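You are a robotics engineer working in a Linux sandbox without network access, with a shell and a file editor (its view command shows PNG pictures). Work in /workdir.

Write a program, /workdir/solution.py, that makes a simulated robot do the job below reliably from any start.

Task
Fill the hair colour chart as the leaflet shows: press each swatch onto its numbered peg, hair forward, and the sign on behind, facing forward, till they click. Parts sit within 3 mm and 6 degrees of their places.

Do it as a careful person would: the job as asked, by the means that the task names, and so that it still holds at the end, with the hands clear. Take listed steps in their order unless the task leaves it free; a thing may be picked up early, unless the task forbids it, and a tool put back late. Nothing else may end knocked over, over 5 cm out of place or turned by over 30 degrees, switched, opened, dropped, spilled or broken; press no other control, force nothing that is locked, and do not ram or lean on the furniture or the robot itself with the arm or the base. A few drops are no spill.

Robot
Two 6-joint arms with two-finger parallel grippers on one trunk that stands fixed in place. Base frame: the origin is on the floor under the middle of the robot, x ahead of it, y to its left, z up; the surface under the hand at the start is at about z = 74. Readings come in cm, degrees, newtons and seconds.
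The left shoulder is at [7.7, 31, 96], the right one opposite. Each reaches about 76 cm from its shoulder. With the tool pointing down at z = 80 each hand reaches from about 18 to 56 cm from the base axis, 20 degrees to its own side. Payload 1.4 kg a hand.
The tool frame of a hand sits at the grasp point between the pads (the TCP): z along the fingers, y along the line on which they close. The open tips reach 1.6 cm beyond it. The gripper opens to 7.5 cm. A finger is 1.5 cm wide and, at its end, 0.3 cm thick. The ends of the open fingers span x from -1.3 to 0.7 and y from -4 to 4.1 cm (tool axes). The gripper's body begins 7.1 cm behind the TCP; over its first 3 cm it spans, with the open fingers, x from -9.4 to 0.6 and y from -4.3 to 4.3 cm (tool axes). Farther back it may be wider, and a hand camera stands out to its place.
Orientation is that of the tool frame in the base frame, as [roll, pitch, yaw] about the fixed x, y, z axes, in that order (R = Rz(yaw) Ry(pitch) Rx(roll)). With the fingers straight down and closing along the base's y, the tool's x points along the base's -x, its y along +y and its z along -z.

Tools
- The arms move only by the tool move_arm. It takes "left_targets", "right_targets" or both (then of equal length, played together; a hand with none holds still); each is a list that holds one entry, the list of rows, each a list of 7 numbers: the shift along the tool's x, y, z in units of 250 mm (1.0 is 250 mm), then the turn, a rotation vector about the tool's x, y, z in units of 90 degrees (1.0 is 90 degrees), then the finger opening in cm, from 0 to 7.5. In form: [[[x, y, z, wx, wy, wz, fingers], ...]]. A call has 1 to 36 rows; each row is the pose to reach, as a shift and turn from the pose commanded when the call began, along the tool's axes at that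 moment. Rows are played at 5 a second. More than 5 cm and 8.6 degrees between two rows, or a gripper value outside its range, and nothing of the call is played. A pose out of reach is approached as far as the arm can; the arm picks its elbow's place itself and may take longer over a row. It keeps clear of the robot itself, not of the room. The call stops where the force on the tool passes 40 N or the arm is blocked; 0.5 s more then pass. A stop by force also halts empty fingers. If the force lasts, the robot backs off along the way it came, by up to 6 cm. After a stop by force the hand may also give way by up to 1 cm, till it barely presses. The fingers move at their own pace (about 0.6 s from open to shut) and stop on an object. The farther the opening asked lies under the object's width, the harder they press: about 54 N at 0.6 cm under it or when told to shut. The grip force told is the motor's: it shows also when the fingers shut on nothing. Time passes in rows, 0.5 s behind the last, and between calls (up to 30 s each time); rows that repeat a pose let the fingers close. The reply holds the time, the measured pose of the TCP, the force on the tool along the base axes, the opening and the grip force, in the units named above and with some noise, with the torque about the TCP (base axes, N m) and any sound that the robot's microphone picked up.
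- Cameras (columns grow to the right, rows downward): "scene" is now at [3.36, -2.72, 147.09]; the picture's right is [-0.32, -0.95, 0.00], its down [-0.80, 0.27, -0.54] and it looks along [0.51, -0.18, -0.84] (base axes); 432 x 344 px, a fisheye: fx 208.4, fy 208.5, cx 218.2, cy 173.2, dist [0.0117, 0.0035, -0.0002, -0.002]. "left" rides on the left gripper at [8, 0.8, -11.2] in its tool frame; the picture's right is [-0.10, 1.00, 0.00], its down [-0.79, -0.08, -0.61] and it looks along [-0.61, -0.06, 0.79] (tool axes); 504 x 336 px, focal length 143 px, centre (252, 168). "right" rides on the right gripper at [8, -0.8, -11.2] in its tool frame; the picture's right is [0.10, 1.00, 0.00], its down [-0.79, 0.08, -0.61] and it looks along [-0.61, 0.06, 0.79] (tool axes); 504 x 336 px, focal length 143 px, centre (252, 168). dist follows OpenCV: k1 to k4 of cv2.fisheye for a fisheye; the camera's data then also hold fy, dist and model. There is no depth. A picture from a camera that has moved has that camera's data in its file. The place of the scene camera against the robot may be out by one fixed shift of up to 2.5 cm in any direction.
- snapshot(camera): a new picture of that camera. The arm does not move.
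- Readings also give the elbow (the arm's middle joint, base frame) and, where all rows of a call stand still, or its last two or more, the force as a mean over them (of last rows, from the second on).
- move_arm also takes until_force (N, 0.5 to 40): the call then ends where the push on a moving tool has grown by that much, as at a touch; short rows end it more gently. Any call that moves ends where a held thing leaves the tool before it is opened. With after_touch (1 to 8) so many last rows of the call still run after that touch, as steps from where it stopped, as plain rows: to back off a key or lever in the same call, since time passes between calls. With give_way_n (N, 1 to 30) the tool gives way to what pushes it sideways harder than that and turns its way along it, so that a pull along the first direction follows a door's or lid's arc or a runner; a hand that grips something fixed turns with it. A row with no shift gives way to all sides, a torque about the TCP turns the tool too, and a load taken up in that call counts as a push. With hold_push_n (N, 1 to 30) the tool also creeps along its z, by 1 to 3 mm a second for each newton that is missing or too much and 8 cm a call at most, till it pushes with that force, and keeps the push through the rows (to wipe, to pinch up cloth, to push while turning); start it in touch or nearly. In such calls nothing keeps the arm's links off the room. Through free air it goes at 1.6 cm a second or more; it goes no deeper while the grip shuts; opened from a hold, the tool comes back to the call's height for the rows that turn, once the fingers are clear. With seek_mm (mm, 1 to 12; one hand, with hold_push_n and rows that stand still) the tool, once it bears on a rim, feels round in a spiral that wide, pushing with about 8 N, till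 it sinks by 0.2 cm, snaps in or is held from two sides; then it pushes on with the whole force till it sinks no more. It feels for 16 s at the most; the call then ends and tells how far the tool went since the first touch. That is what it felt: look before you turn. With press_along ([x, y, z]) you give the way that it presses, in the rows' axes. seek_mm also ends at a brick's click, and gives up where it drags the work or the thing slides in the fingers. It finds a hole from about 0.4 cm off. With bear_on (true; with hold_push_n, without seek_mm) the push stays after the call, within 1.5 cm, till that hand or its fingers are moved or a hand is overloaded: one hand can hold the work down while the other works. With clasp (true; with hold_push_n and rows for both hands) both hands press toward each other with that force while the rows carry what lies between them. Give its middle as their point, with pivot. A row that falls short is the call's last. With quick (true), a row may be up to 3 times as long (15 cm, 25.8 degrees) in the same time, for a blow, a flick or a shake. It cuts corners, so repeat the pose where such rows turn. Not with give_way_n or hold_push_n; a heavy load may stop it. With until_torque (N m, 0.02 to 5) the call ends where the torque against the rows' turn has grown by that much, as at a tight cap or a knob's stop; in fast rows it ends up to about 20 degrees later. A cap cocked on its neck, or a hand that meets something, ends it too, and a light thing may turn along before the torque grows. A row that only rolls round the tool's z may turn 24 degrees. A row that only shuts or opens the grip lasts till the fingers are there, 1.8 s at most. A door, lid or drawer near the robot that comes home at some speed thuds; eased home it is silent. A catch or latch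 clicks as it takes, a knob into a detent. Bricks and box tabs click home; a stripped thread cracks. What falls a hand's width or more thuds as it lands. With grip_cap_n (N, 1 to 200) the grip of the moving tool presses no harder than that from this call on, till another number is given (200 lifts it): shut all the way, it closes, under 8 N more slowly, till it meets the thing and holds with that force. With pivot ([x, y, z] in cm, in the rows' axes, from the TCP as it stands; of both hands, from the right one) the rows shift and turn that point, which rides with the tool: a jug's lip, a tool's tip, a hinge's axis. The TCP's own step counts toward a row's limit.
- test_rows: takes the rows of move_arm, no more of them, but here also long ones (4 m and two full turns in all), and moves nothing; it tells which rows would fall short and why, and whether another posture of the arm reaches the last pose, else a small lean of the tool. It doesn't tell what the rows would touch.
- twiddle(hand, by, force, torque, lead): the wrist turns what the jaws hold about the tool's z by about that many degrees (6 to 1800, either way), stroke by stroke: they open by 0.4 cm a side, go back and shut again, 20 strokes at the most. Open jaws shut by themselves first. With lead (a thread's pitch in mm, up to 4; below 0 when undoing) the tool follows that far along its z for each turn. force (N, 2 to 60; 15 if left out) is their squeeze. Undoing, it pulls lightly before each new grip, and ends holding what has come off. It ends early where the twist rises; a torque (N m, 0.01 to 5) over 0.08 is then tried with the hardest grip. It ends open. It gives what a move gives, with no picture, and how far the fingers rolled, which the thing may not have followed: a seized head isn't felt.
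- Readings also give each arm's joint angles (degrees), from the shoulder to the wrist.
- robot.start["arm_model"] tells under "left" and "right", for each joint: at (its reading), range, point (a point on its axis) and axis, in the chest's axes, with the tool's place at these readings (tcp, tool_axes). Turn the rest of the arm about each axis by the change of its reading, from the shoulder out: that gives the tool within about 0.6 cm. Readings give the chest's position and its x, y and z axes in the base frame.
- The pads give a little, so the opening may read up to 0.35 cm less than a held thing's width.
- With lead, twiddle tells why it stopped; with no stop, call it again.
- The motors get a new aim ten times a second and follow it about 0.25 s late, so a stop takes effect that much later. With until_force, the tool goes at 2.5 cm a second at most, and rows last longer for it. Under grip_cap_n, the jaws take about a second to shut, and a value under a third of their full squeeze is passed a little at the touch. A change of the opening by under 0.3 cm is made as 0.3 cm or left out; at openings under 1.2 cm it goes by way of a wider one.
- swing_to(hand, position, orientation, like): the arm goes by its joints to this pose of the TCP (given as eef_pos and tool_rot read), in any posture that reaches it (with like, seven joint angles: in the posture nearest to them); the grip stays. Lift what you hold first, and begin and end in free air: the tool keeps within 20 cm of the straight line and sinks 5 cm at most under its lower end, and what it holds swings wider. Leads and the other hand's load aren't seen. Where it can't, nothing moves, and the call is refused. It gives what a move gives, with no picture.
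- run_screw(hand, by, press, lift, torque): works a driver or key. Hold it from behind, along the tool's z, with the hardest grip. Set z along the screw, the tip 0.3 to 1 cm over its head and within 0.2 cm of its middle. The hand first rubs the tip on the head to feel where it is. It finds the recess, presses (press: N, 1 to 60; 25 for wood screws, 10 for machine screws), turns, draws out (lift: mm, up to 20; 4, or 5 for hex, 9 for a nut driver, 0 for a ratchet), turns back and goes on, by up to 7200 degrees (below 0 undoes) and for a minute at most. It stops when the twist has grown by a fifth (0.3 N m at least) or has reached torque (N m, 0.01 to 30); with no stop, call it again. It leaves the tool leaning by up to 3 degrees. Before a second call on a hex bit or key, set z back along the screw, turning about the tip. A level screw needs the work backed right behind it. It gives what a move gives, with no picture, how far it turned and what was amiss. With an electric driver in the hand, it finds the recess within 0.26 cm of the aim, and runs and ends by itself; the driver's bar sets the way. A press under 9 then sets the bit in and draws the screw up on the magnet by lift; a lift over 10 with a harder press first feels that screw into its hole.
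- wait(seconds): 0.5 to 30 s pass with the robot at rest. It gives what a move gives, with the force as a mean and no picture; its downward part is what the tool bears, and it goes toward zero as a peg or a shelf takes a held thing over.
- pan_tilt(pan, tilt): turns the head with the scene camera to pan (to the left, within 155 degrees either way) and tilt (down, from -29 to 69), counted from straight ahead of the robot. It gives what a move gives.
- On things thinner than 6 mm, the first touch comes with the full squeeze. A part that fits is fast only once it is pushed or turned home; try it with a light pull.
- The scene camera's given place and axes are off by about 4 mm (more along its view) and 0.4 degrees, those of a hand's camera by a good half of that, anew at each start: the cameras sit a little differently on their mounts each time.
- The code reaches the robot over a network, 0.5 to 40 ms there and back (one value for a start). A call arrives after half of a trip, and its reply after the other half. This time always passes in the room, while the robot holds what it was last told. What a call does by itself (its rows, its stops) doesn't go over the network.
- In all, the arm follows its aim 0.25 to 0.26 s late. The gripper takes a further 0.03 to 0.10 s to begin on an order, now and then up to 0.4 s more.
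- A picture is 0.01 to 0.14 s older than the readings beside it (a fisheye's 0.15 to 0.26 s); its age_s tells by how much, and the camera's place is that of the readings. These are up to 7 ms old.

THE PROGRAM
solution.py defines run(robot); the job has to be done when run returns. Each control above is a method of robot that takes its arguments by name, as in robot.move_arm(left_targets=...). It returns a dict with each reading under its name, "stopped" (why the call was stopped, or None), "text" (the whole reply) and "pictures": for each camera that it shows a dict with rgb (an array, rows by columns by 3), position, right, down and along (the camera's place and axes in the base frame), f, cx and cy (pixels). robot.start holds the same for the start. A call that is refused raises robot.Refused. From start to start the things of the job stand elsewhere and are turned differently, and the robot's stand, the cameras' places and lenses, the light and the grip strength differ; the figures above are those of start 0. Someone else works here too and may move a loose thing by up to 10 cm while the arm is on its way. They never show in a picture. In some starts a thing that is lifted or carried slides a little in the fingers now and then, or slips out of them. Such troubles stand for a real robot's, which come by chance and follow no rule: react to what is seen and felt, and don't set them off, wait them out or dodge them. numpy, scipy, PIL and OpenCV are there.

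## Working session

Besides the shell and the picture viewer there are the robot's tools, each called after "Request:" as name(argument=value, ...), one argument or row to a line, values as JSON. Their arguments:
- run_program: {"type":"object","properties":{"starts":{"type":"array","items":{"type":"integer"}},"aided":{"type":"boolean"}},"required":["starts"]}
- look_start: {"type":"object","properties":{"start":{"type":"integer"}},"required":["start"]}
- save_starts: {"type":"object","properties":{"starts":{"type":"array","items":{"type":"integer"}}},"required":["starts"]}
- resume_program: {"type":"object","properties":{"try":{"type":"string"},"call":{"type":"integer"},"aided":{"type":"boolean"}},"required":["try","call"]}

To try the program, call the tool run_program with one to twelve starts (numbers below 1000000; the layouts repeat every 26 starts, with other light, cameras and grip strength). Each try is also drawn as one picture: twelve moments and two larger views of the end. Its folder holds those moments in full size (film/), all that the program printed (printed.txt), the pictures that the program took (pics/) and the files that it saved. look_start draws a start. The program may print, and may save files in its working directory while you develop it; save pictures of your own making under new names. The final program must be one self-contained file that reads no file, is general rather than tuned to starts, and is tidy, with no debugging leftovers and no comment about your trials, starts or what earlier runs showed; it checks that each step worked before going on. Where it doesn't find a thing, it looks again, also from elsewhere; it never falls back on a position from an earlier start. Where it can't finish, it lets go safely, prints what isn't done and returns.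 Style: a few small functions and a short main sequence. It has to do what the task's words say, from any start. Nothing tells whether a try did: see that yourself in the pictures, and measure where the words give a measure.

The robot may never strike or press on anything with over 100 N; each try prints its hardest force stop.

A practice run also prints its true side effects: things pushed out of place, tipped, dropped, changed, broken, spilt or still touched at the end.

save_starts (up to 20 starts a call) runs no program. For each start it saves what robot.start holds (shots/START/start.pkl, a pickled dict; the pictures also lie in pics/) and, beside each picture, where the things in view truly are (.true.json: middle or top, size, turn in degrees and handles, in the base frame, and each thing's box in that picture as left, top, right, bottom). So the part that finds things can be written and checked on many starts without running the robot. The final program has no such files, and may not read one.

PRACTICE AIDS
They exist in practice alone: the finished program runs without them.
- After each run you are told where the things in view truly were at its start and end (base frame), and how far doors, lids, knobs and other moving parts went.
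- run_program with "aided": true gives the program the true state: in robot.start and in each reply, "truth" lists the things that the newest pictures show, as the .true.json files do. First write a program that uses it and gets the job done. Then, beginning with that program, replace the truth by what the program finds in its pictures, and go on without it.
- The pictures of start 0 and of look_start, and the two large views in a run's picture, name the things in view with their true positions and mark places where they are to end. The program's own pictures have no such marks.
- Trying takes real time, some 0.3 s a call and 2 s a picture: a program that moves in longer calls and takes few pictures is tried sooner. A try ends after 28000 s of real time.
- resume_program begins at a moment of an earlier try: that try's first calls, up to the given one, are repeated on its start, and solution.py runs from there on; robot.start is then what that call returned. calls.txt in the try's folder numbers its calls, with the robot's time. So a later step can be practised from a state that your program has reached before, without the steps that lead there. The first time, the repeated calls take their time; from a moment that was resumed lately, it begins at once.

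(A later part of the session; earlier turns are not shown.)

```bash
cd /workdir/runs; for s in 33 4; do echo == $s; grep -E "PICK|ROLL|part |survey|!!|held|STAGE|PRESS" 025_start$s/trace.txt | sed 's/missing.*tilted//' | cut -c1-170 | tail -n +3; done
```

```text
== 33
81 PICK chestnut right (0, 0, 25, 0, 0, 0)
84  part ['1.00/30', '0.75/18'] [-1.63  0.05  0.1   0.12]  
93  held 2.52 [ 0.51 -0.   -0.    0.    0.3   0.18]
93 STAGE chestnut [ 30. -24.] 0
98 PICK chestnut right (0, 180, 5, 0, 0, 0)
102  part ['1.00/30', '0.88/21'] [-1.28 -0.06  0.07  0.12]  
113  held 2.55 [-0.12  0.   -0.   -0.    0.    0.03]
124  PRESS 1 calls 4 [ 0.35 -0.34 -0.03 -0.01  0.13  0.21]
126 PICK ink blue right (0, 0, 25, 0, 0, 0)
129  part ['1.00/30', '0.75/18'] [-4.27  0.06  0.16  0.09]  
139  held 2.52 [-0.28 -0.   -0.    0.   -0.13 -0.16]
139 STAGE ink blue [27.  3.] 0
147 PICK ink blue left (0, 180, 15, 0, 0, 0)
151  part ['1.00/30', '0.83/20'] [-0.87 -0.03  0.07  0.18]  
160  held 2.55 [-0.32  0.    0.   -0.   -0.18  0.07]
178  PRESS 1 calls 5 [-0.19  0.06  0.05  0.05  0.09  0.13]
182 PICK sign right (-2, 0, 15, -35, 0, 0)
185  part ['0.74/72', '0.98/80', '0.31/42'] [-0.2  -0.17  0.91  1.63] POSTURE1 true[ 72.2 -18.   71.4  60. ] tilt 100
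185 PICK sign right (0, 0, 35, -30, 0, 1)
188  part ['0.63/103', '0.98/83', '0.42/40'] [ 1.08 -0.1  -0.27  0.09] POSTURE1 true[ 72.2 -18.   71.4  60. ] tilt 100
197  held 1.74 [-0.   -0.   -0.53 -0.24 -0.05 -0.2 ]
197 ROLL sign [32.08 25.66 75.88] [ 72.  70.  95. -65.   7. -80.]
210 survey [44.07 -0.49] 94  [('hair c', [37.7, 25.7, 75.3], 86)] off ['sign']
210 PICK sign left (0, 180, 5, 0, 0, 1)
213  part ['0.54/66', '0.94/110', '0.51/44'] [ 0.39 -0.06  1.07 -0.03] POSTURE1 true[ 37.7  25.7  71.9 129. ] tilt 86
219 !! Looking again: the fingers missed the sign
226 survey [44.06 -0.49] 94  [('hair c', [37.5, 25.5, 75.3], 87)] off ['sign']
226 PICK sign left (0, 180, 5, 0, 0, 1)
229  part ['0.56/71', '0.90/112', '0.48/43'] [ 0.47  0.04  1.02 -0.05] POSTURE1 true[ 37.5  25.5  71.9 130. ] tilt 87
235 !! Looking again: the fingers missed the sign
242 survey [44.07 -0.49] 94  [('hair c', [36.7, 24.8, 75.1], 90)] off ['sign']
242 PICK sign left (0, 180, 5, 0, 0, 1)
245  part ['0.57/73', '0.87/103', '0.51/45'] [ 0.78 -0.1   0.73  0.06] POSTURE1 true[ 36.7  24.8  71.7 129. ] tilt 90
251 !! Looking again: the fingers missed the sign
258 survey [44.07 -0.49] 94  [('hair c', [36.7, 25.1, 75.0], 95)] off ['sign']
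258 PICK sign left (0, 180, 5, 0, 0, 1)
261  part ['0.62/82', '0.92/119', '0.53/49'] [-0.09  0.81 -0.17  0.24] POSTURE1 true[ 36.7  25.1  71.6 126. ] tilt 95
270  held 1.7 [ 0.   -0.    0.08  0.02  0.06 -0.2 ]
270 ROLL sign [27.83 25.21 75.97] [  23.   66.  105.   77.   33. -101.]
277 !! Looking again: the left arm was stopped: stopped in row 3 (left hand): the arm was blocked (forearm on something outside); the commanded pose is now the measured o
284 survey [44.07 -0.49] 94  [('hair c', [24.5, 18.2, 74.8], 100)] off ['sign']
284 PICK sign right (0, 180, 35, 0, 0, 1)
289  part ['0.57/94', '0.98/97', '0.46/40'] [ 0.42  0.13  0.07 -0.37] POSTURE1 true[ 24.5  18.2  71.4 -24. ] tilt 100
299  held 1.7 [ 0.    0.   -0.17 -0.01 -0.17 -0.2 ]
299 ROLL sign [32.99 31.16 75.88] [ 59.  81.  64. -45. -22.  72.]
313 survey [44.06 -0.49] 94  [('hair c', [30.2, 38.5, 74.8], 100)] off ['sign']
== 4
81 PICK black left (0, 0, 30, 0, 0, 0)
84  part ['1.00/30', '0.83/20'] [-3.53  0.25 -0.35  0.11]  
93  held 2.54 [ 0.22  0.   -0.   -0.    0.06  0.07]
93 ROLL black [ 29.57 -30.96  75.91] [-67.  73.  85. -56.  22.  86.]
107 survey [37.68 -0.44] 83  [] off []
107 PICK black right (0, 180, -5, 0, 0, 0)
110  part ['1.00/30', '0.96/23'] [ 6.   -0.19  0.44  0.05]  
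120  held 2.52 [-0.11 -0.   -0.    0.   -0.17  0.03]
133  PRESS 1 calls 6 [ 0.23 -0.14 -0.29  0.01  0.06 -0.01]
135 PICK chestnut right (0, 0, 30, 0, 0, 0)
139  part ['1.00/30', '0.92/22'] [-0.73  0.14 -0.11 -0.03]  
149  held 2.52 [ 0.45 -0.    0.    0.    0.09  0.08]
149 ROLL chestnut [ 49.44 -43.38  75.91] [-36.  63. 107. -45. -62.  52.]
160 survey [37.68 -0.45] 83  [] off []
160 PICK chestnut right (0, 0, 5, 0, 0, 0)
164  part ['1.00/30', '0.75/18'] [ 2.01  0.14  0.08 -0.02]  
173  held 2.52 [ 0.06  0.   -0.   -0.   -0.02  0.06]
173 STAGE chestnut [ 30. -21.] 0
178 PICK chestnut right (0, 180, -5, 0, 0, 0)
182  part ['1.00/30', '0.75/18'] [-1.03  0.11  0.03  0.  ]  
191  held 2.54 [ 0.14  0.   -0.   -0.    0.01  0.08]
203  PRESS 1 calls 5 [ 0.18  0.16 -0.03 -0.03  0.01 -0.02]
207 PICK copper left (0, 0, 5, 0, 0, 0)
210  part ['1.00/30', '0.88/21'] [-1.06 -0.16 -0.41  0.07]  
219  held 2.52 [ 0.17 -0.    0.    0.    0.18  0.02]
219 ROLL copper [31.31 22.54 75.97] [  15.   68.   98.   80.   37. -106.]
225 !! Looking again: the left arm cannot reach that far
232 survey [37.68 -0.45] 83  [('copper', [33.9, 20.9, 75.4], 90)] off ['copper']
232 PICK copper left (0, 180, -5, 0, 0, 0)
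235  part ['0.70/21', '1.00/24'] [11.1  -0.18  0.42  0.1 ] POSTURE1 true[ 34.96  23.51  74.5  -22.  ] tilt 90
244  held 1.72 [-0.43 -0.   -0.    0.   -0.14 -1.28]
244 ROLL copper [48.14 40.51 75.97] [ 37.  59. 113. -39.  64. -49.]
255 survey [37.68 -0.45] 83  [('copper', [51.5, 42.6, 74.5], 170)] off ['copper']
255 PICK copper left (0, 180, -5, 0, 0, 0)
258  part ['1.00/30', '0.75/18'] [-2.03  0.12 -0.07 -0.02] POSTURE2 true[ 52.74  45.13  73.6  -26.  ] tilt 170
267  held 2.52 [-0.3  -0.    0.    0.   -0.16 -0.47]
267 ROLL copper [45.8  43.09 75.97] [ 42.  58. 112. -27.  67. -39.]
278 survey [37.68 -0.45] 83  [('copper', [50.8, 43.7, 74.5], 170)] off ['copper']
278 PICK copper left (0, 180, -5, 0, 0, 0)
281  part ['1.00/30', '0.75/18'] [-1.04  0.13 -0.09 -0.02] POSTURE2 true[ 52.21  46.14  73.6  -30.  ] tilt 170
290  held 2.54 [-0.14 -0.   -0.    0.   -0.12 -0.4 ]
290 ROLL copper [45.87 43.08 75.97] [ 42.  58. 112. -28.  67. -39.]
302 survey [37.68 -0.45] 83  [('copper', [50.2, 44.1, 74.5], 170)] off ['copper']
302 PICK copper left (0, 180, -5, 0, 0, 0)
305  part ['1.00/30', '0.71/17'] [ 0.51  0.63 -0.16 -0.02] POSTURE2 true[ 51.61  46.54  73.6  -30.  ] tilt 170
314  held 2.52 [-0.1  -0.    0.    0.   -0.11 -0.46]
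314 ROLL copper [45.83 43.11 75.97] [ 42.  58. 112. -28.  67. -39.]
325 survey [37.68 -0.45] 83  [('copper', [50.3, 44.2, 74.5], 170)] off ['copper']
325 PICK copper left (0, 180, -5, 0, 0, 0)
328  part ['1.00/30', '0.79/19'] [-1.17 -0.03 -0.07 -0.  ] POSTURE2 true[ 51.71  46.64  73.6  -30.  ] tilt 170
338  held 2.54 [-0.16 -0.   -0.    0.   -0.03 -0.34]
338 ROLL copper [45.96 43.13 75.97] [ 42.  58. 112. -28.  67. -39.]
349 survey [37.68 -0.45] 83  [('copper', [50.7, 43.5, 74.5], 170)] off ['copper']
349 PICK copper left (0, 180, -5, 0, 0, 0)
352  part ['1.00/30', '0.75/18'] [ 1.09 -0.64  0.39  0.02] POSTURE2 true[ 52.11  45.94  73.6  -30.  ] tilt 170
362  held 2.52 [-0.47 -0.    0.    0.   -0.15 -0.48]
362 ROLL copper [45.8  43.11 75.97] [ 42.  58. 112. -27.  68. -38.]
373 survey [37.68 -0.45] 83  [('copper', [50.5, 43.7, 74.5], 170)] off ['slate grey']
382 survey [37.72 -0.31] 83  [('copper', [50.5, 43.7, 74.5], 170)] off ['copper']
382 PICK copper left (0, 180, -5, 0, 0, 0)
385  part ['1.00/30', '0.79/19'] [-1.71 -0.08  0.01  0.06] POSTURE2 true[ 51.91  46.14  73.6  -30.  ] tilt 170
394  held 2.52 [-0.15 -0.   -0.    0.   -0.03 -0.49]
394 ROLL copper [45.84 43.2  75.97] [ 42.  58. 112. -27.  67. -39.]
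405 survey [37.67 -0.45] 83  [('copper', [50.7, 43.8, 74.5], 170)] off ['copper']
```

```bash
cd /workdir; ls dev; wc -l dev/p[1-8]_*.py
```

```text
G.json
bak1
base.py
clipfit.py
ed.py
ex1.py
ex10.py
ex2.py
ex3.py
ex4.py
ex5.py
ex6.py
ex7.py
ex8.py
ex9.py
exc.py
fingfit.py
fitall.py
hook.py
kfit.py
kin.py
lay.py
lg.py
mk.sh
mont.py
p1_geometry.py
p2_vision.py
p3_arm.py
p4_survey.py
p5_table.py
p6_plan.py
p7_skills.py
p8_main.py
plot.py
reach.py
reach2.py
rect.py
sm.py
stiff.py
t1.py
t10.py
t11.py
t12.py
t13.py
t14.py
t15.py
t2.py
t3.py
t4.py
t5.py
t6.py
t7.py
t8.py
t9.py
t_col.py
t_plan.py
t_sv.py
t_sw.py
views.pkl
vis0.py
vis1.py
vw.py
  173 dev/p1_geometry.py
  201 dev/p2_vision.py
  166 dev/p3_arm.py
  111 dev/p4_survey.py
  115 dev/p5_table.py
  169 dev/p6_plan.py
  372 dev/p7_skills.py
  110 dev/p8_main.py
 1417 total
```

```bash
cd /workdir/dev; cat p1_geometry.py p2_vision.py
```

```text
"""Fill the hair colour chart: twelve swatches and the sign are pressed onto their pegs.

The head camera maps the table. Each arm calibrates itself on the board, and its hand camera
guides every grasp and insertion. Units are cm and degrees; poses are 4 x 4 matrices.
"""
import contextlib
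import copy
import itertools
from collections import namedtuple

import cv2
import numpy as np
from scipy.optimize import least_squares, linear_sum_assignment
from scipy.spatial.transform import Rotation

# ---------------------------------------------------------------- the things of the job

TABLE_Z = 74.0
BOARD_SIZE = (31.0, 23.0, 1.4)      # frame: middle of the top, x to the right, y to the back
BOARD_Z = TABLE_Z + BOARD_SIZE[2]
PEG_SIZE = (1.36, 0.58, 0.64)
PEG_TOP = 0.8                       # a part that misses its peg rests at this height
CLIP_SIZE = (2.6, 1.8, 1.8)         # frame: middle of the underside, hair along -y
HAIR_END = -6.5
SIGN_FOOT = (17.0, 2.2, 1.8)        # frame: middle of the underside, lettering towards -y
SIGN_PANEL = (16.9, 0.5, 5.0)
SIGN_HEIGHT = SIGN_FOOT[2] + SIGN_PANEL[2]

# In the leaflet's order: the back row from the left, then the front row.
SWATCHES = ("black", "chestnut", "copper", "golden", "platinum", "slate grey",
            "cherry red", "rose pink", "violet", "ink blue", "teal", "moss green")
HAIR_SWEEP = dict(zip(SWATCHES, (0.15, -0.06, 0.06, -0.11, 0.1, -0.33, 0.05, 0.03, -0.09, -0.14, 0.03, -0.1)))   # x per length
SIGN = "sign"
PLACES = {name: ((i % 6 - 2.5) * 4.9, 5.8 if i < 6 else -3.6, 0.0) for i, name in enumerate(SWATCHES)}
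PLACES[SIGN] = (0.0, 9.9, 0.0)
SIGN_PEGS = ((-5.0, 9.9, 0.0), (5.0, 9.9, 0.0))
DOT_OFFSET, DOT_RADIUS = -5.0, 0.9
UPRIGHT, ON_SIDE, UPSIDE_DOWN = range(3)


class Setback(Exception):
    """A step did not work; the caller looks again and retries."""


# ---------------------------------------------------------------- poses

def pose(turn=(0, 0, 0), shift=(0, 0, 0)):
    """Pose(s) from rotation vector(s) and shift(s)."""
    turn, shift = np.broadcast_arrays(np.asarray(turn, float), np.asarray(shift, float))
    T = np.zeros(turn.shape[:-1] + (4, 4))
    T[..., :3, :3] = Rotation.from_rotvec(np.radians(turn.reshape(-1, 3))).as_matrix().reshape(T[..., :3, :3].shape)
    T[..., :3, 3], T[..., 3, 3] = shift, 1
    return T


def at(x=0.0, y=0.0, z=0.0, yaw=0.0):
    x, y, z, yaw = np.broadcast_arrays(x, y, z, yaw)
    return pose(np.stack([0 * yaw, 0 * yaw, yaw], -1), np.stack([x, y, z], -1))


def from_vector(v):
    return pose(v[..., :3], v[..., 3:])


def to_vector(T):
    return np.r_[np.degrees(Rotation.from_matrix(T[:3, :3]).as_rotvec()), T[:3, 3]]


def inv(T):
    return np.linalg.inv(T)


def carry(T, points):
    """Points mapped by a pose, or by each of a stack of poses."""
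    moved = np.asarray(points, float) @ np.swapaxes(T[..., :3, :3], -1, -2)
    return moved + (T[..., None, :3, 3] if T.ndim > 2 else T[:3, 3])


def yaw_of(T):
    return np.degrees(np.arctan2(T[1, 0], T[0, 0]))


def levelled(T, z):
    return at(T[0, 3], T[1, 3], z, yaw_of(T))


def posture_of(T):
    return UPRIGHT if T[2, 2] > 0.7 else ON_SIDE


def around(T, shift, turn, steps):
    """Poses on a grid round T, shifted and turned on the table."""
    moves = grid(span(shift, shift / steps), span(shift, shift / steps), span(turn, turn / steps))
    return at(*(T[:3, 3] + moves * (1, 1, 0)).T, moves[:, 2]) @ at(*-T[:3, 3]) @ T


def gap(A, B):
    """Distance and angle between two poses."""
    v = to_vector(inv(A) @ B)
    return np.linalg.norm(v[3:]), np.linalg.norm(v[:3])


def grid(*axes):
    return np.array(list(itertools.product(*axes)), float)


def span(half, step):
    return np.arange(-round(half / step), round(half / step) + 1) * step


# ---------------------------------------------------------------- the arm's kinematics

SIDES = {"left": 1, "right": -1}
JOINT_AXES = (2, 1, 1, 1, 0, 2)
LINKS = np.array([[2, 0, 0], [0, 0, 26.4], [-6, 0, 24.5], [0, 0, 7.4], [0, 0, 0], [4.39, 0, 16.62]])
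LINK_LOADS = ((1, 1.5, (0, 0, 13)), (2, 1.0, (-4, 0, 12)), (3, 0.9, (0, 0, 7)), (5, 0.75, (1.5, 0, 6)))
JOINT_LOW = np.array([-100, -25, 27, -84, -80, -113])
JOINT_HIGH = np.array([100, 105, 160, 85, 80, 113])
EASY_LOW = JOINT_LOW + (0, 0, 12, 0, 0, 0)      # with a straighter elbow the hand is not where it reads


def link_frames(q):
    """Frames of the six links and of the tool, seen from the arm's base."""
    frames, T = [], np.eye(4)
    for angle, axis, link in zip(q, JOINT_AXES, LINKS):
        T = T @ pose(np.eye(3)[axis] * angle)
        frames.append(T)
        T = T @ pose(shift=link)
    return frames + [T]


def forward(q):
    return link_frames(q)[-1]


def inverse(T):
    """Joint angles for tool pose(s) seen from the arm's base; out of reach, the elbow passes its limit."""
    R = T[..., :3, :3]
    wrist = T[..., :3, 3] - R @ LINKS[5]
    swing = np.arctan2(wrist[..., 1], wrist[..., 0])
    c, s = np.cos(swing)[..., None], np.sin(swing)[..., None]
    out, side, up = c * R[..., 0, :] + s * R[..., 1, :], c * R[..., 1, :] - s * R[..., 0, :], R[..., 2, :]
    pitch = np.arctan2(out[..., 2], up[..., 2]) % (2 * np.pi)
    r = np.hypot(wrist[..., 0], wrist[..., 1]) - LINKS[0, 0] - LINKS[3, 2] * np.sin(pitch)
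    h = wrist[..., 2] - LINKS[3, 2] * np.cos(pitch)
    a, b = np.linalg.norm(LINKS[1:3], axis=1)
    crook = np.arctan2(-LINKS[2, 0], LINKS[2, 2])
    elbow = crook + np.arccos(np.clip((r * r + h * h - a * a - b * b) / (2 * a * b), -1, 1))
    bend = np.maximum(elbow, np.radians(JOINT_LOW[2] - 1)) - crook
    shoulder = np.arctan2(r, h) - np.arctan2(b * np.sin(bend), a + b * np.cos(bend))
    lean, roll = np.arcsin(np.clip(-side[..., 2], -1, 1)), np.arctan2(side[..., 0], side[..., 1])
    return np.degrees(np.stack([swing, shoulder, elbow, pitch - shoulder - bend - crook, lean, roll], -1))


def joint_margin(q, low=EASY_LOW):
    return np.minimum(q - low, JOINT_HIGH - q).min(-1)


def jacobian(q):
    """Tool shift per degree of each joint."""
    frames = link_frames(q)
    return np.radians([np.cross(T[:3, axis], frames[-1][:3, 3] - T[:3, 3])
                       for T, axis in zip(frames, JOINT_AXES)]).T


def weight_torques(q):
    """Torques (N m) that the arm's own weight puts on its joints."""
    frames = link_frames(q)
    weights = [(link, carry(frames[link], point), mass) for link, mass, point in LINK_LOADS]
    return np.array([sum(mass * np.cross(point - T[:3, 3], [0, 0, -0.098]) @ T[:3, axis]
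                         for link, point, mass in weights if link >= joint)
                     for joint, (T, axis) in enumerate(zip(frames, JOINT_AXES))])


# ---------------------------------------------------------------- fitting edge models to hand camera pictures
# An edge sample is a row: point (3), direction (3), polarity. Outlines run anticlockwise as the
# camera sees them; polarity is 1 where the outside is brighter, -1 where darker, 0 where unknown.

Fit = namedtuple("Fit", "pose share count")


def line(a, b, count, polarity):
    a, b = np.asarray(a, float), np.asarray(b, float)
    points = a + (np.arange(count)[:, None] + 0.5) / count * (b - a)
    return np.c_[points, np.tile((b - a) / np.linalg.norm(b - a), (count, 1)), np.full(count, polarity)]


def box_edges(foot, size, eye, polarity, pitch=0.3, inset=0.2, face=None):
    """Silhouette of a box standing on `foot`, or the outline of its one face (axis, sign)."""
    half, unit = np.array(size) / 2, np.eye(3)
    centre = foot + unit[2] * half[2]
    faces = [(axis, sign) for axis in range(3) for sign in (-1, 1)]
    seen = [face] if face else [(a, s) for a, s in faces if s * (eye[a] - centre[a]) > half[a]]
    edges = []
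    for (a, s), (b, t) in itertools.product(seen, faces):
        if a != b and (b, t) not in seen:
            middle = centre + unit[a] * s * half[a] + unit[b] * t * half[b]
            length = max(half[3 - a - b] - inset, 0.05)
            along = np.cross(unit[a] * s, unit[b] * t) * length
            edges.append(line(middle - along, middle + along, int(np.ceil(2 * length / pitch)), polarity))
    return np.vstack(edges)


def board_edges(eye, filled=()):
    """The board's white top, the fields, dots and pegs that no part covers, and the sides of seated clips."""
    edges = [box_edges((0, 0, 0), (30.85, 22.9, 0), eye, -1, 0.8, 0.5, (2, 1))]
    if SIGN not in filled:
        edges += [box_edges(peg, PEG_SIZE, eye, 1) for peg in SIGN_PEGS]
    c, s = np.cos(np.arange(12) * np.pi / 6), np.sin(np.arange(12) * np.pi / 6)
    for name in SWATCHES:
        x, y, _ = place = PLACES[name]
        if name not in filled:
            edges.append(box_edges(place, PEG_SIZE, eye, 1))
            edges.append(box_edges((x, y - 2.8, 0), (4.05, 8.45, 0), eye, 1, 1.5, 0.6, (2, 1)))
            if name != "platinum":
                edges.append(np.c_[x + DOT_RADIUS * c, y + DOT_OFFSET + DOT_RADIUS * s, 0 * c, -s, c, 0 * c, 1 + 0 * c])
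        elif (distance := np.linalg.norm(eye - place)) < 24:
            sides = [box_edges(place, CLIP_SIZE, eye, 1, 0.5, 0.3, (axis, sign))
                     for axis, sign in ((0, -1), (0, 1), (1, 1)) if sign * (eye - place)[axis] > 0.35 * distance]
            edges += [side[side[:, 5] == 0] for side in sides]
    return unhidden(np.vstack(edges), eye, [PLACES[name][:2] for name in filled if name != SIGN])


def unhidden(edges, eye, swatches):
    """The edge samples that no seated swatch hides from the eye."""
    for height, front in ((0.5, -6.4), (1.0, -5.8), (1.5, -4.5), (1.75, -0.9)):
        rise = (height - edges[:, 2:3]) / (eye[2] - edges[:, 2:3])
        x, y = ((edges[:, :2] + rise * (eye[:2] - edges[:, :2]))[:, None] - np.reshape(swatches, (-1, 2))).T
        edges = edges[(rise[:, 0] < 0) | ~((np.abs(x) < 1.35) & (y > front) & (y < 0.95)).any(0)]
    return edges


def part_edges(name, eye, posture=UPRIGHT):
    """A part's clear edges: the clip's white top, or the outlines of the sign's dark foot and its panel."""
    if name != SIGN:
        return box_edges((0, 0, 0), CLIP_SIZE[::-1 if posture == ON_SIDE else 1], eye, -1, 0.25, 0.2, (2, 1))
    panel = (0, 0, SIGN_FOOT[2]), SIGN_PANEL, eye
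    foot = box_edges((0, 0, 0), SIGN_FOOT, eye, 1, 0.4)
    sight = foot[:, :3] - eye
    x, _, z = (eye + sight * (-eye[1] / sight[:, 1:2])).T
    foot = foot[(foot[:, 1] * eye[1] > 0) | (np.abs(x) > SIGN_FOOT[0] / 2 + 0.3) | (z > SIGN_HEIGHT + 0.5)]
    side = np.sign(eye[1])
    face = box_edges(*panel, -side, 0.5, 0.3, (1, side))
    if posture == ON_SIDE:
        return np.vstack([foot, face[face[:, 2] > SIGN_FOOT[2] + 1]])
    return np.vstack([foot, box_edges(*panel, -1, 0.5, 0.2, (2, 1)), face[(face[:, 3] == 0) & (eye[1] < -3)]])


def finger_edges(opening):
    edges = []
    for side in (1, -1):
        for ends in (((-0.98, 0, 1.0), (-2.77, 0, -1.5)), ((0.6, 0.55, -0.2), (0.6, 0.3, 1.2)),
                     ((0.6, 1.7, -3.5), (0.6, 0.85, -1.5))):
            a, b = (np.add(ends, (0, opening / 2, 0)) * (1, side, 1))[::side]
            edges.append(line(a, b, 10, 1))
    return np.vstack(edges)


def corners(foot, size):
    return foot + grid((-0.5, 0.5), (-0.5, 0.5), (0, 1)) * size


def gripper_hulls(opening):
    """Convex pieces of the gripper as its camera sees them, in the tool frame."""
    finger = np.array([(0.6, 0, 1.7), (0.6, 0.3, 1.7), (-0.6, 0, 1.7), (-4.3, 0, -3.5), (0.6, 0, -6),
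                       (0.6, 2.9, -5.8), (0.6, 2.4, -4.6), (-4.3, 2.9, -7)]) + (0, opening / 2, 0)
    return [finger, finger * (1, -1, 1), corners((-4.4, 0, -14), (10, 9.5, 8.4))]


def part_hulls(name, T):
    if name == SIGN:
        hulls = [corners((0, 0, 0), SIGN_FOOT), corners((0, 0, SIGN_FOOT[2]), SIGN_PANEL)]
    else:
        hulls = [corners((0, 0, 0), CLIP_SIZE), hair_hull(name)]
    return [carry(T, hull) for hull in hulls]


def hair_hull(name):
    return np.array([(side * half + HAIR_SWEEP[name] * (-y - 0.9), y, z) for side in (-1, 1) for half, y, top in
                     ((0.8, -0.9, 1.3), (1.3, -3.0, 1.6), (1.3, -4.8, 1.5), (0.7, HAIR_END, 1.0)) for z in (0.2, top)])


def sample(image, pixels):
    flat = pixels.reshape(-1, pixels.shape[-2], 2).astype(np.float32)
    values = cv2.remap(image, flat[..., 0], flat[..., 1], cv2.INTER_LINEAR, borderMode=cv2.BORDER_REPLICATE)
    return values.reshape(pixels.shape[:-1] + image.shape[2:])


class View:
    """A pinhole picture, with the camera's pose and a mask of what is in the way."""

    def __init__(self, picture, camera):
        self.camera, self.f = camera, picture["f"]
        self.centre = np.array([picture["cx"], picture["cy"]]) - 0.5
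        self.rgb = cv2.GaussianBlur(np.asarray(picture["rgb"], np.float32), (0, 0), 0.6)
        self.grey = self.rgb @ np.float32([0.5, 0.35, 0.15])
        self.hidden = np.zeros(self.grey.shape, np.uint8)

    def project(self, T, points):
        p = carry(inv(self.camera) @ T, points)
        return p[..., :2] / np.maximum(p[..., 2:], 0.5) * self.f + self.centre

    def eye(self, T):
        return (inv(T) @ self.camera)[:3, 3]

    def covered(self, hulls, rim=1):
        """Mask of what these convex hulls (world points) cover."""
        mask = np.zeros_like(self.hidden)
        for hull in hulls:
            if carry(inv(self.camera), hull)[:, 2].max() > 1:
                outline = cv2.convexHull(np.round(self.project(np.eye(4), hull)).astype(np.int32))
                cv2.fillConvexPoly(mask, outline, 1)
                cv2.polylines(mask, [outline], True, 1, rim)
        return mask

    def without(self, hulls):
        """A copy in which these hulls are masked too."""
        view = copy.copy(self)
        view.hidden = self.hidden | self.covered(hulls, 3)
        return view

    def shows(self, pixels):
        size = np.array(self.grey.shape[::-1])
        index = np.clip(np.round(pixels), 0, size - 1).astype(int)
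        return ((pixels > 4) & (pixels < size - 5)).all(-1) & (self.hidden[index[..., 1], index[..., 0]] == 0)

    def outline(self, T, edges):
        """Pixels and outward normals of edge samples."""
        pixels = self.project(T, edges[:, :3])
        along = self.project(T, edges[:, :3] + 0.01 * edges[:, 3:6]) - pixels
        return pixels, along[..., ::-1] * (-1, 1) / (np.linalg.norm(along, axis=-1, keepdims=True) + 1e-9)

    def find_edges(self, pixels, normals, polarity, reach):
        """Offset along each normal to the clearest edge within reach, and its contrast."""
        offsets = np.arange(-reach - 1, reach + 1.01, 0.5)
        rays = pixels[:, None] + offsets[:, None] * normals[:, None]
        profile = np.mean([sample(self.grey, rays + k * (normals[:, None, ::-1] * (1, -1))) for k in (-0.7, 0, 0.7)], 0)
        slope = profile[:, 2:] - profile[:, :-2]
        slope = np.where(polarity[:, None] == 0, np.abs(slope), slope * polarity[:, None])
        a, b, c, offsets = slope[:, :-2], slope[:, 1:-1], slope[:, 2:], offsets[2:-2]
        peaks = b * (b >= a) * (b >= c)
        best = np.arange(len(b)), np.argmax(peaks * np.exp(-0.5 * (offsets / reach) ** 2), 1)
        vertex = (a - c)[best] / np.minimum((a - 2 * b + c)[best], -1e-6) / 4
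        return offsets[best[1]] + np.clip(vertex, -0.5, 0.5), peaks[best]

    def edge_scores(self, poses, edges, blur):
        """How well the edges lie on the picture's contrasts, for each pose."""
        grey = cv2.GaussianBlur(np.log(self.grey + 15), (0, 0), blur)
        slopes = np.dstack(np.gradient(grey)[::-1]) * blur
        scores = []
        for chunk in np.array_split(poses, 1 + len(poses) * len(edges) // 200000):
            pixels, normals = self.outline(chunk, edges)
            slope = (sample(slopes, pixels) * normals).sum(-1) * edges[:, 6]
            scores.append((np.clip(slope, -0.06, 0.06) * self.shows(pixels)).mean(-1))
        return np.concatenate(scores)

    def fit(self, expected, edges, spread, start=None, reaches=(3, 2, 1.5, 1.5)):
        """The pose that lays the edges on the picture; `spread` is how far it may be from `expected`."""
        v = np.zeros(6) if start is None else to_vector(inv(expected) @ start)
        prior = np.diag(1 / np.square(spread))
        for reach in reaches:
            pixels, normals = self.outline(expected @ from_vector(v), edges)
            offset, contrast = self.find_edges(pixels, normals, edges[:, 6], reach)
            shown, found = self.shows(pixels), pixels + offset[:, None] * normals
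            trust = shown * np.clip((contrast - 1.5) / 5, 0, 1)
            for _ in range(3):
                trials = expected @ from_vector(v + np.vstack([np.zeros(6), 1e-3 * np.eye(6)]))
                misses = ((self.project(trials, edges[:, :3]) - found) * normals).sum(-1)
                J, miss = (misses[1:] - misses[0]) / 1e-3, misses[0]
                weight = trust / (1 + (3 * miss / reach) ** 2) / 0.4 ** 2
                v = v - np.linalg.solve((J * weight) @ J.T + prior, (J * weight) @ miss + prior @ v)
        count = int(((trust > 0.2) & (np.abs(miss) < 0.8)).sum())
        return Fit(expected @ from_vector(v), count / max(shown.sum(), 1), count)
```

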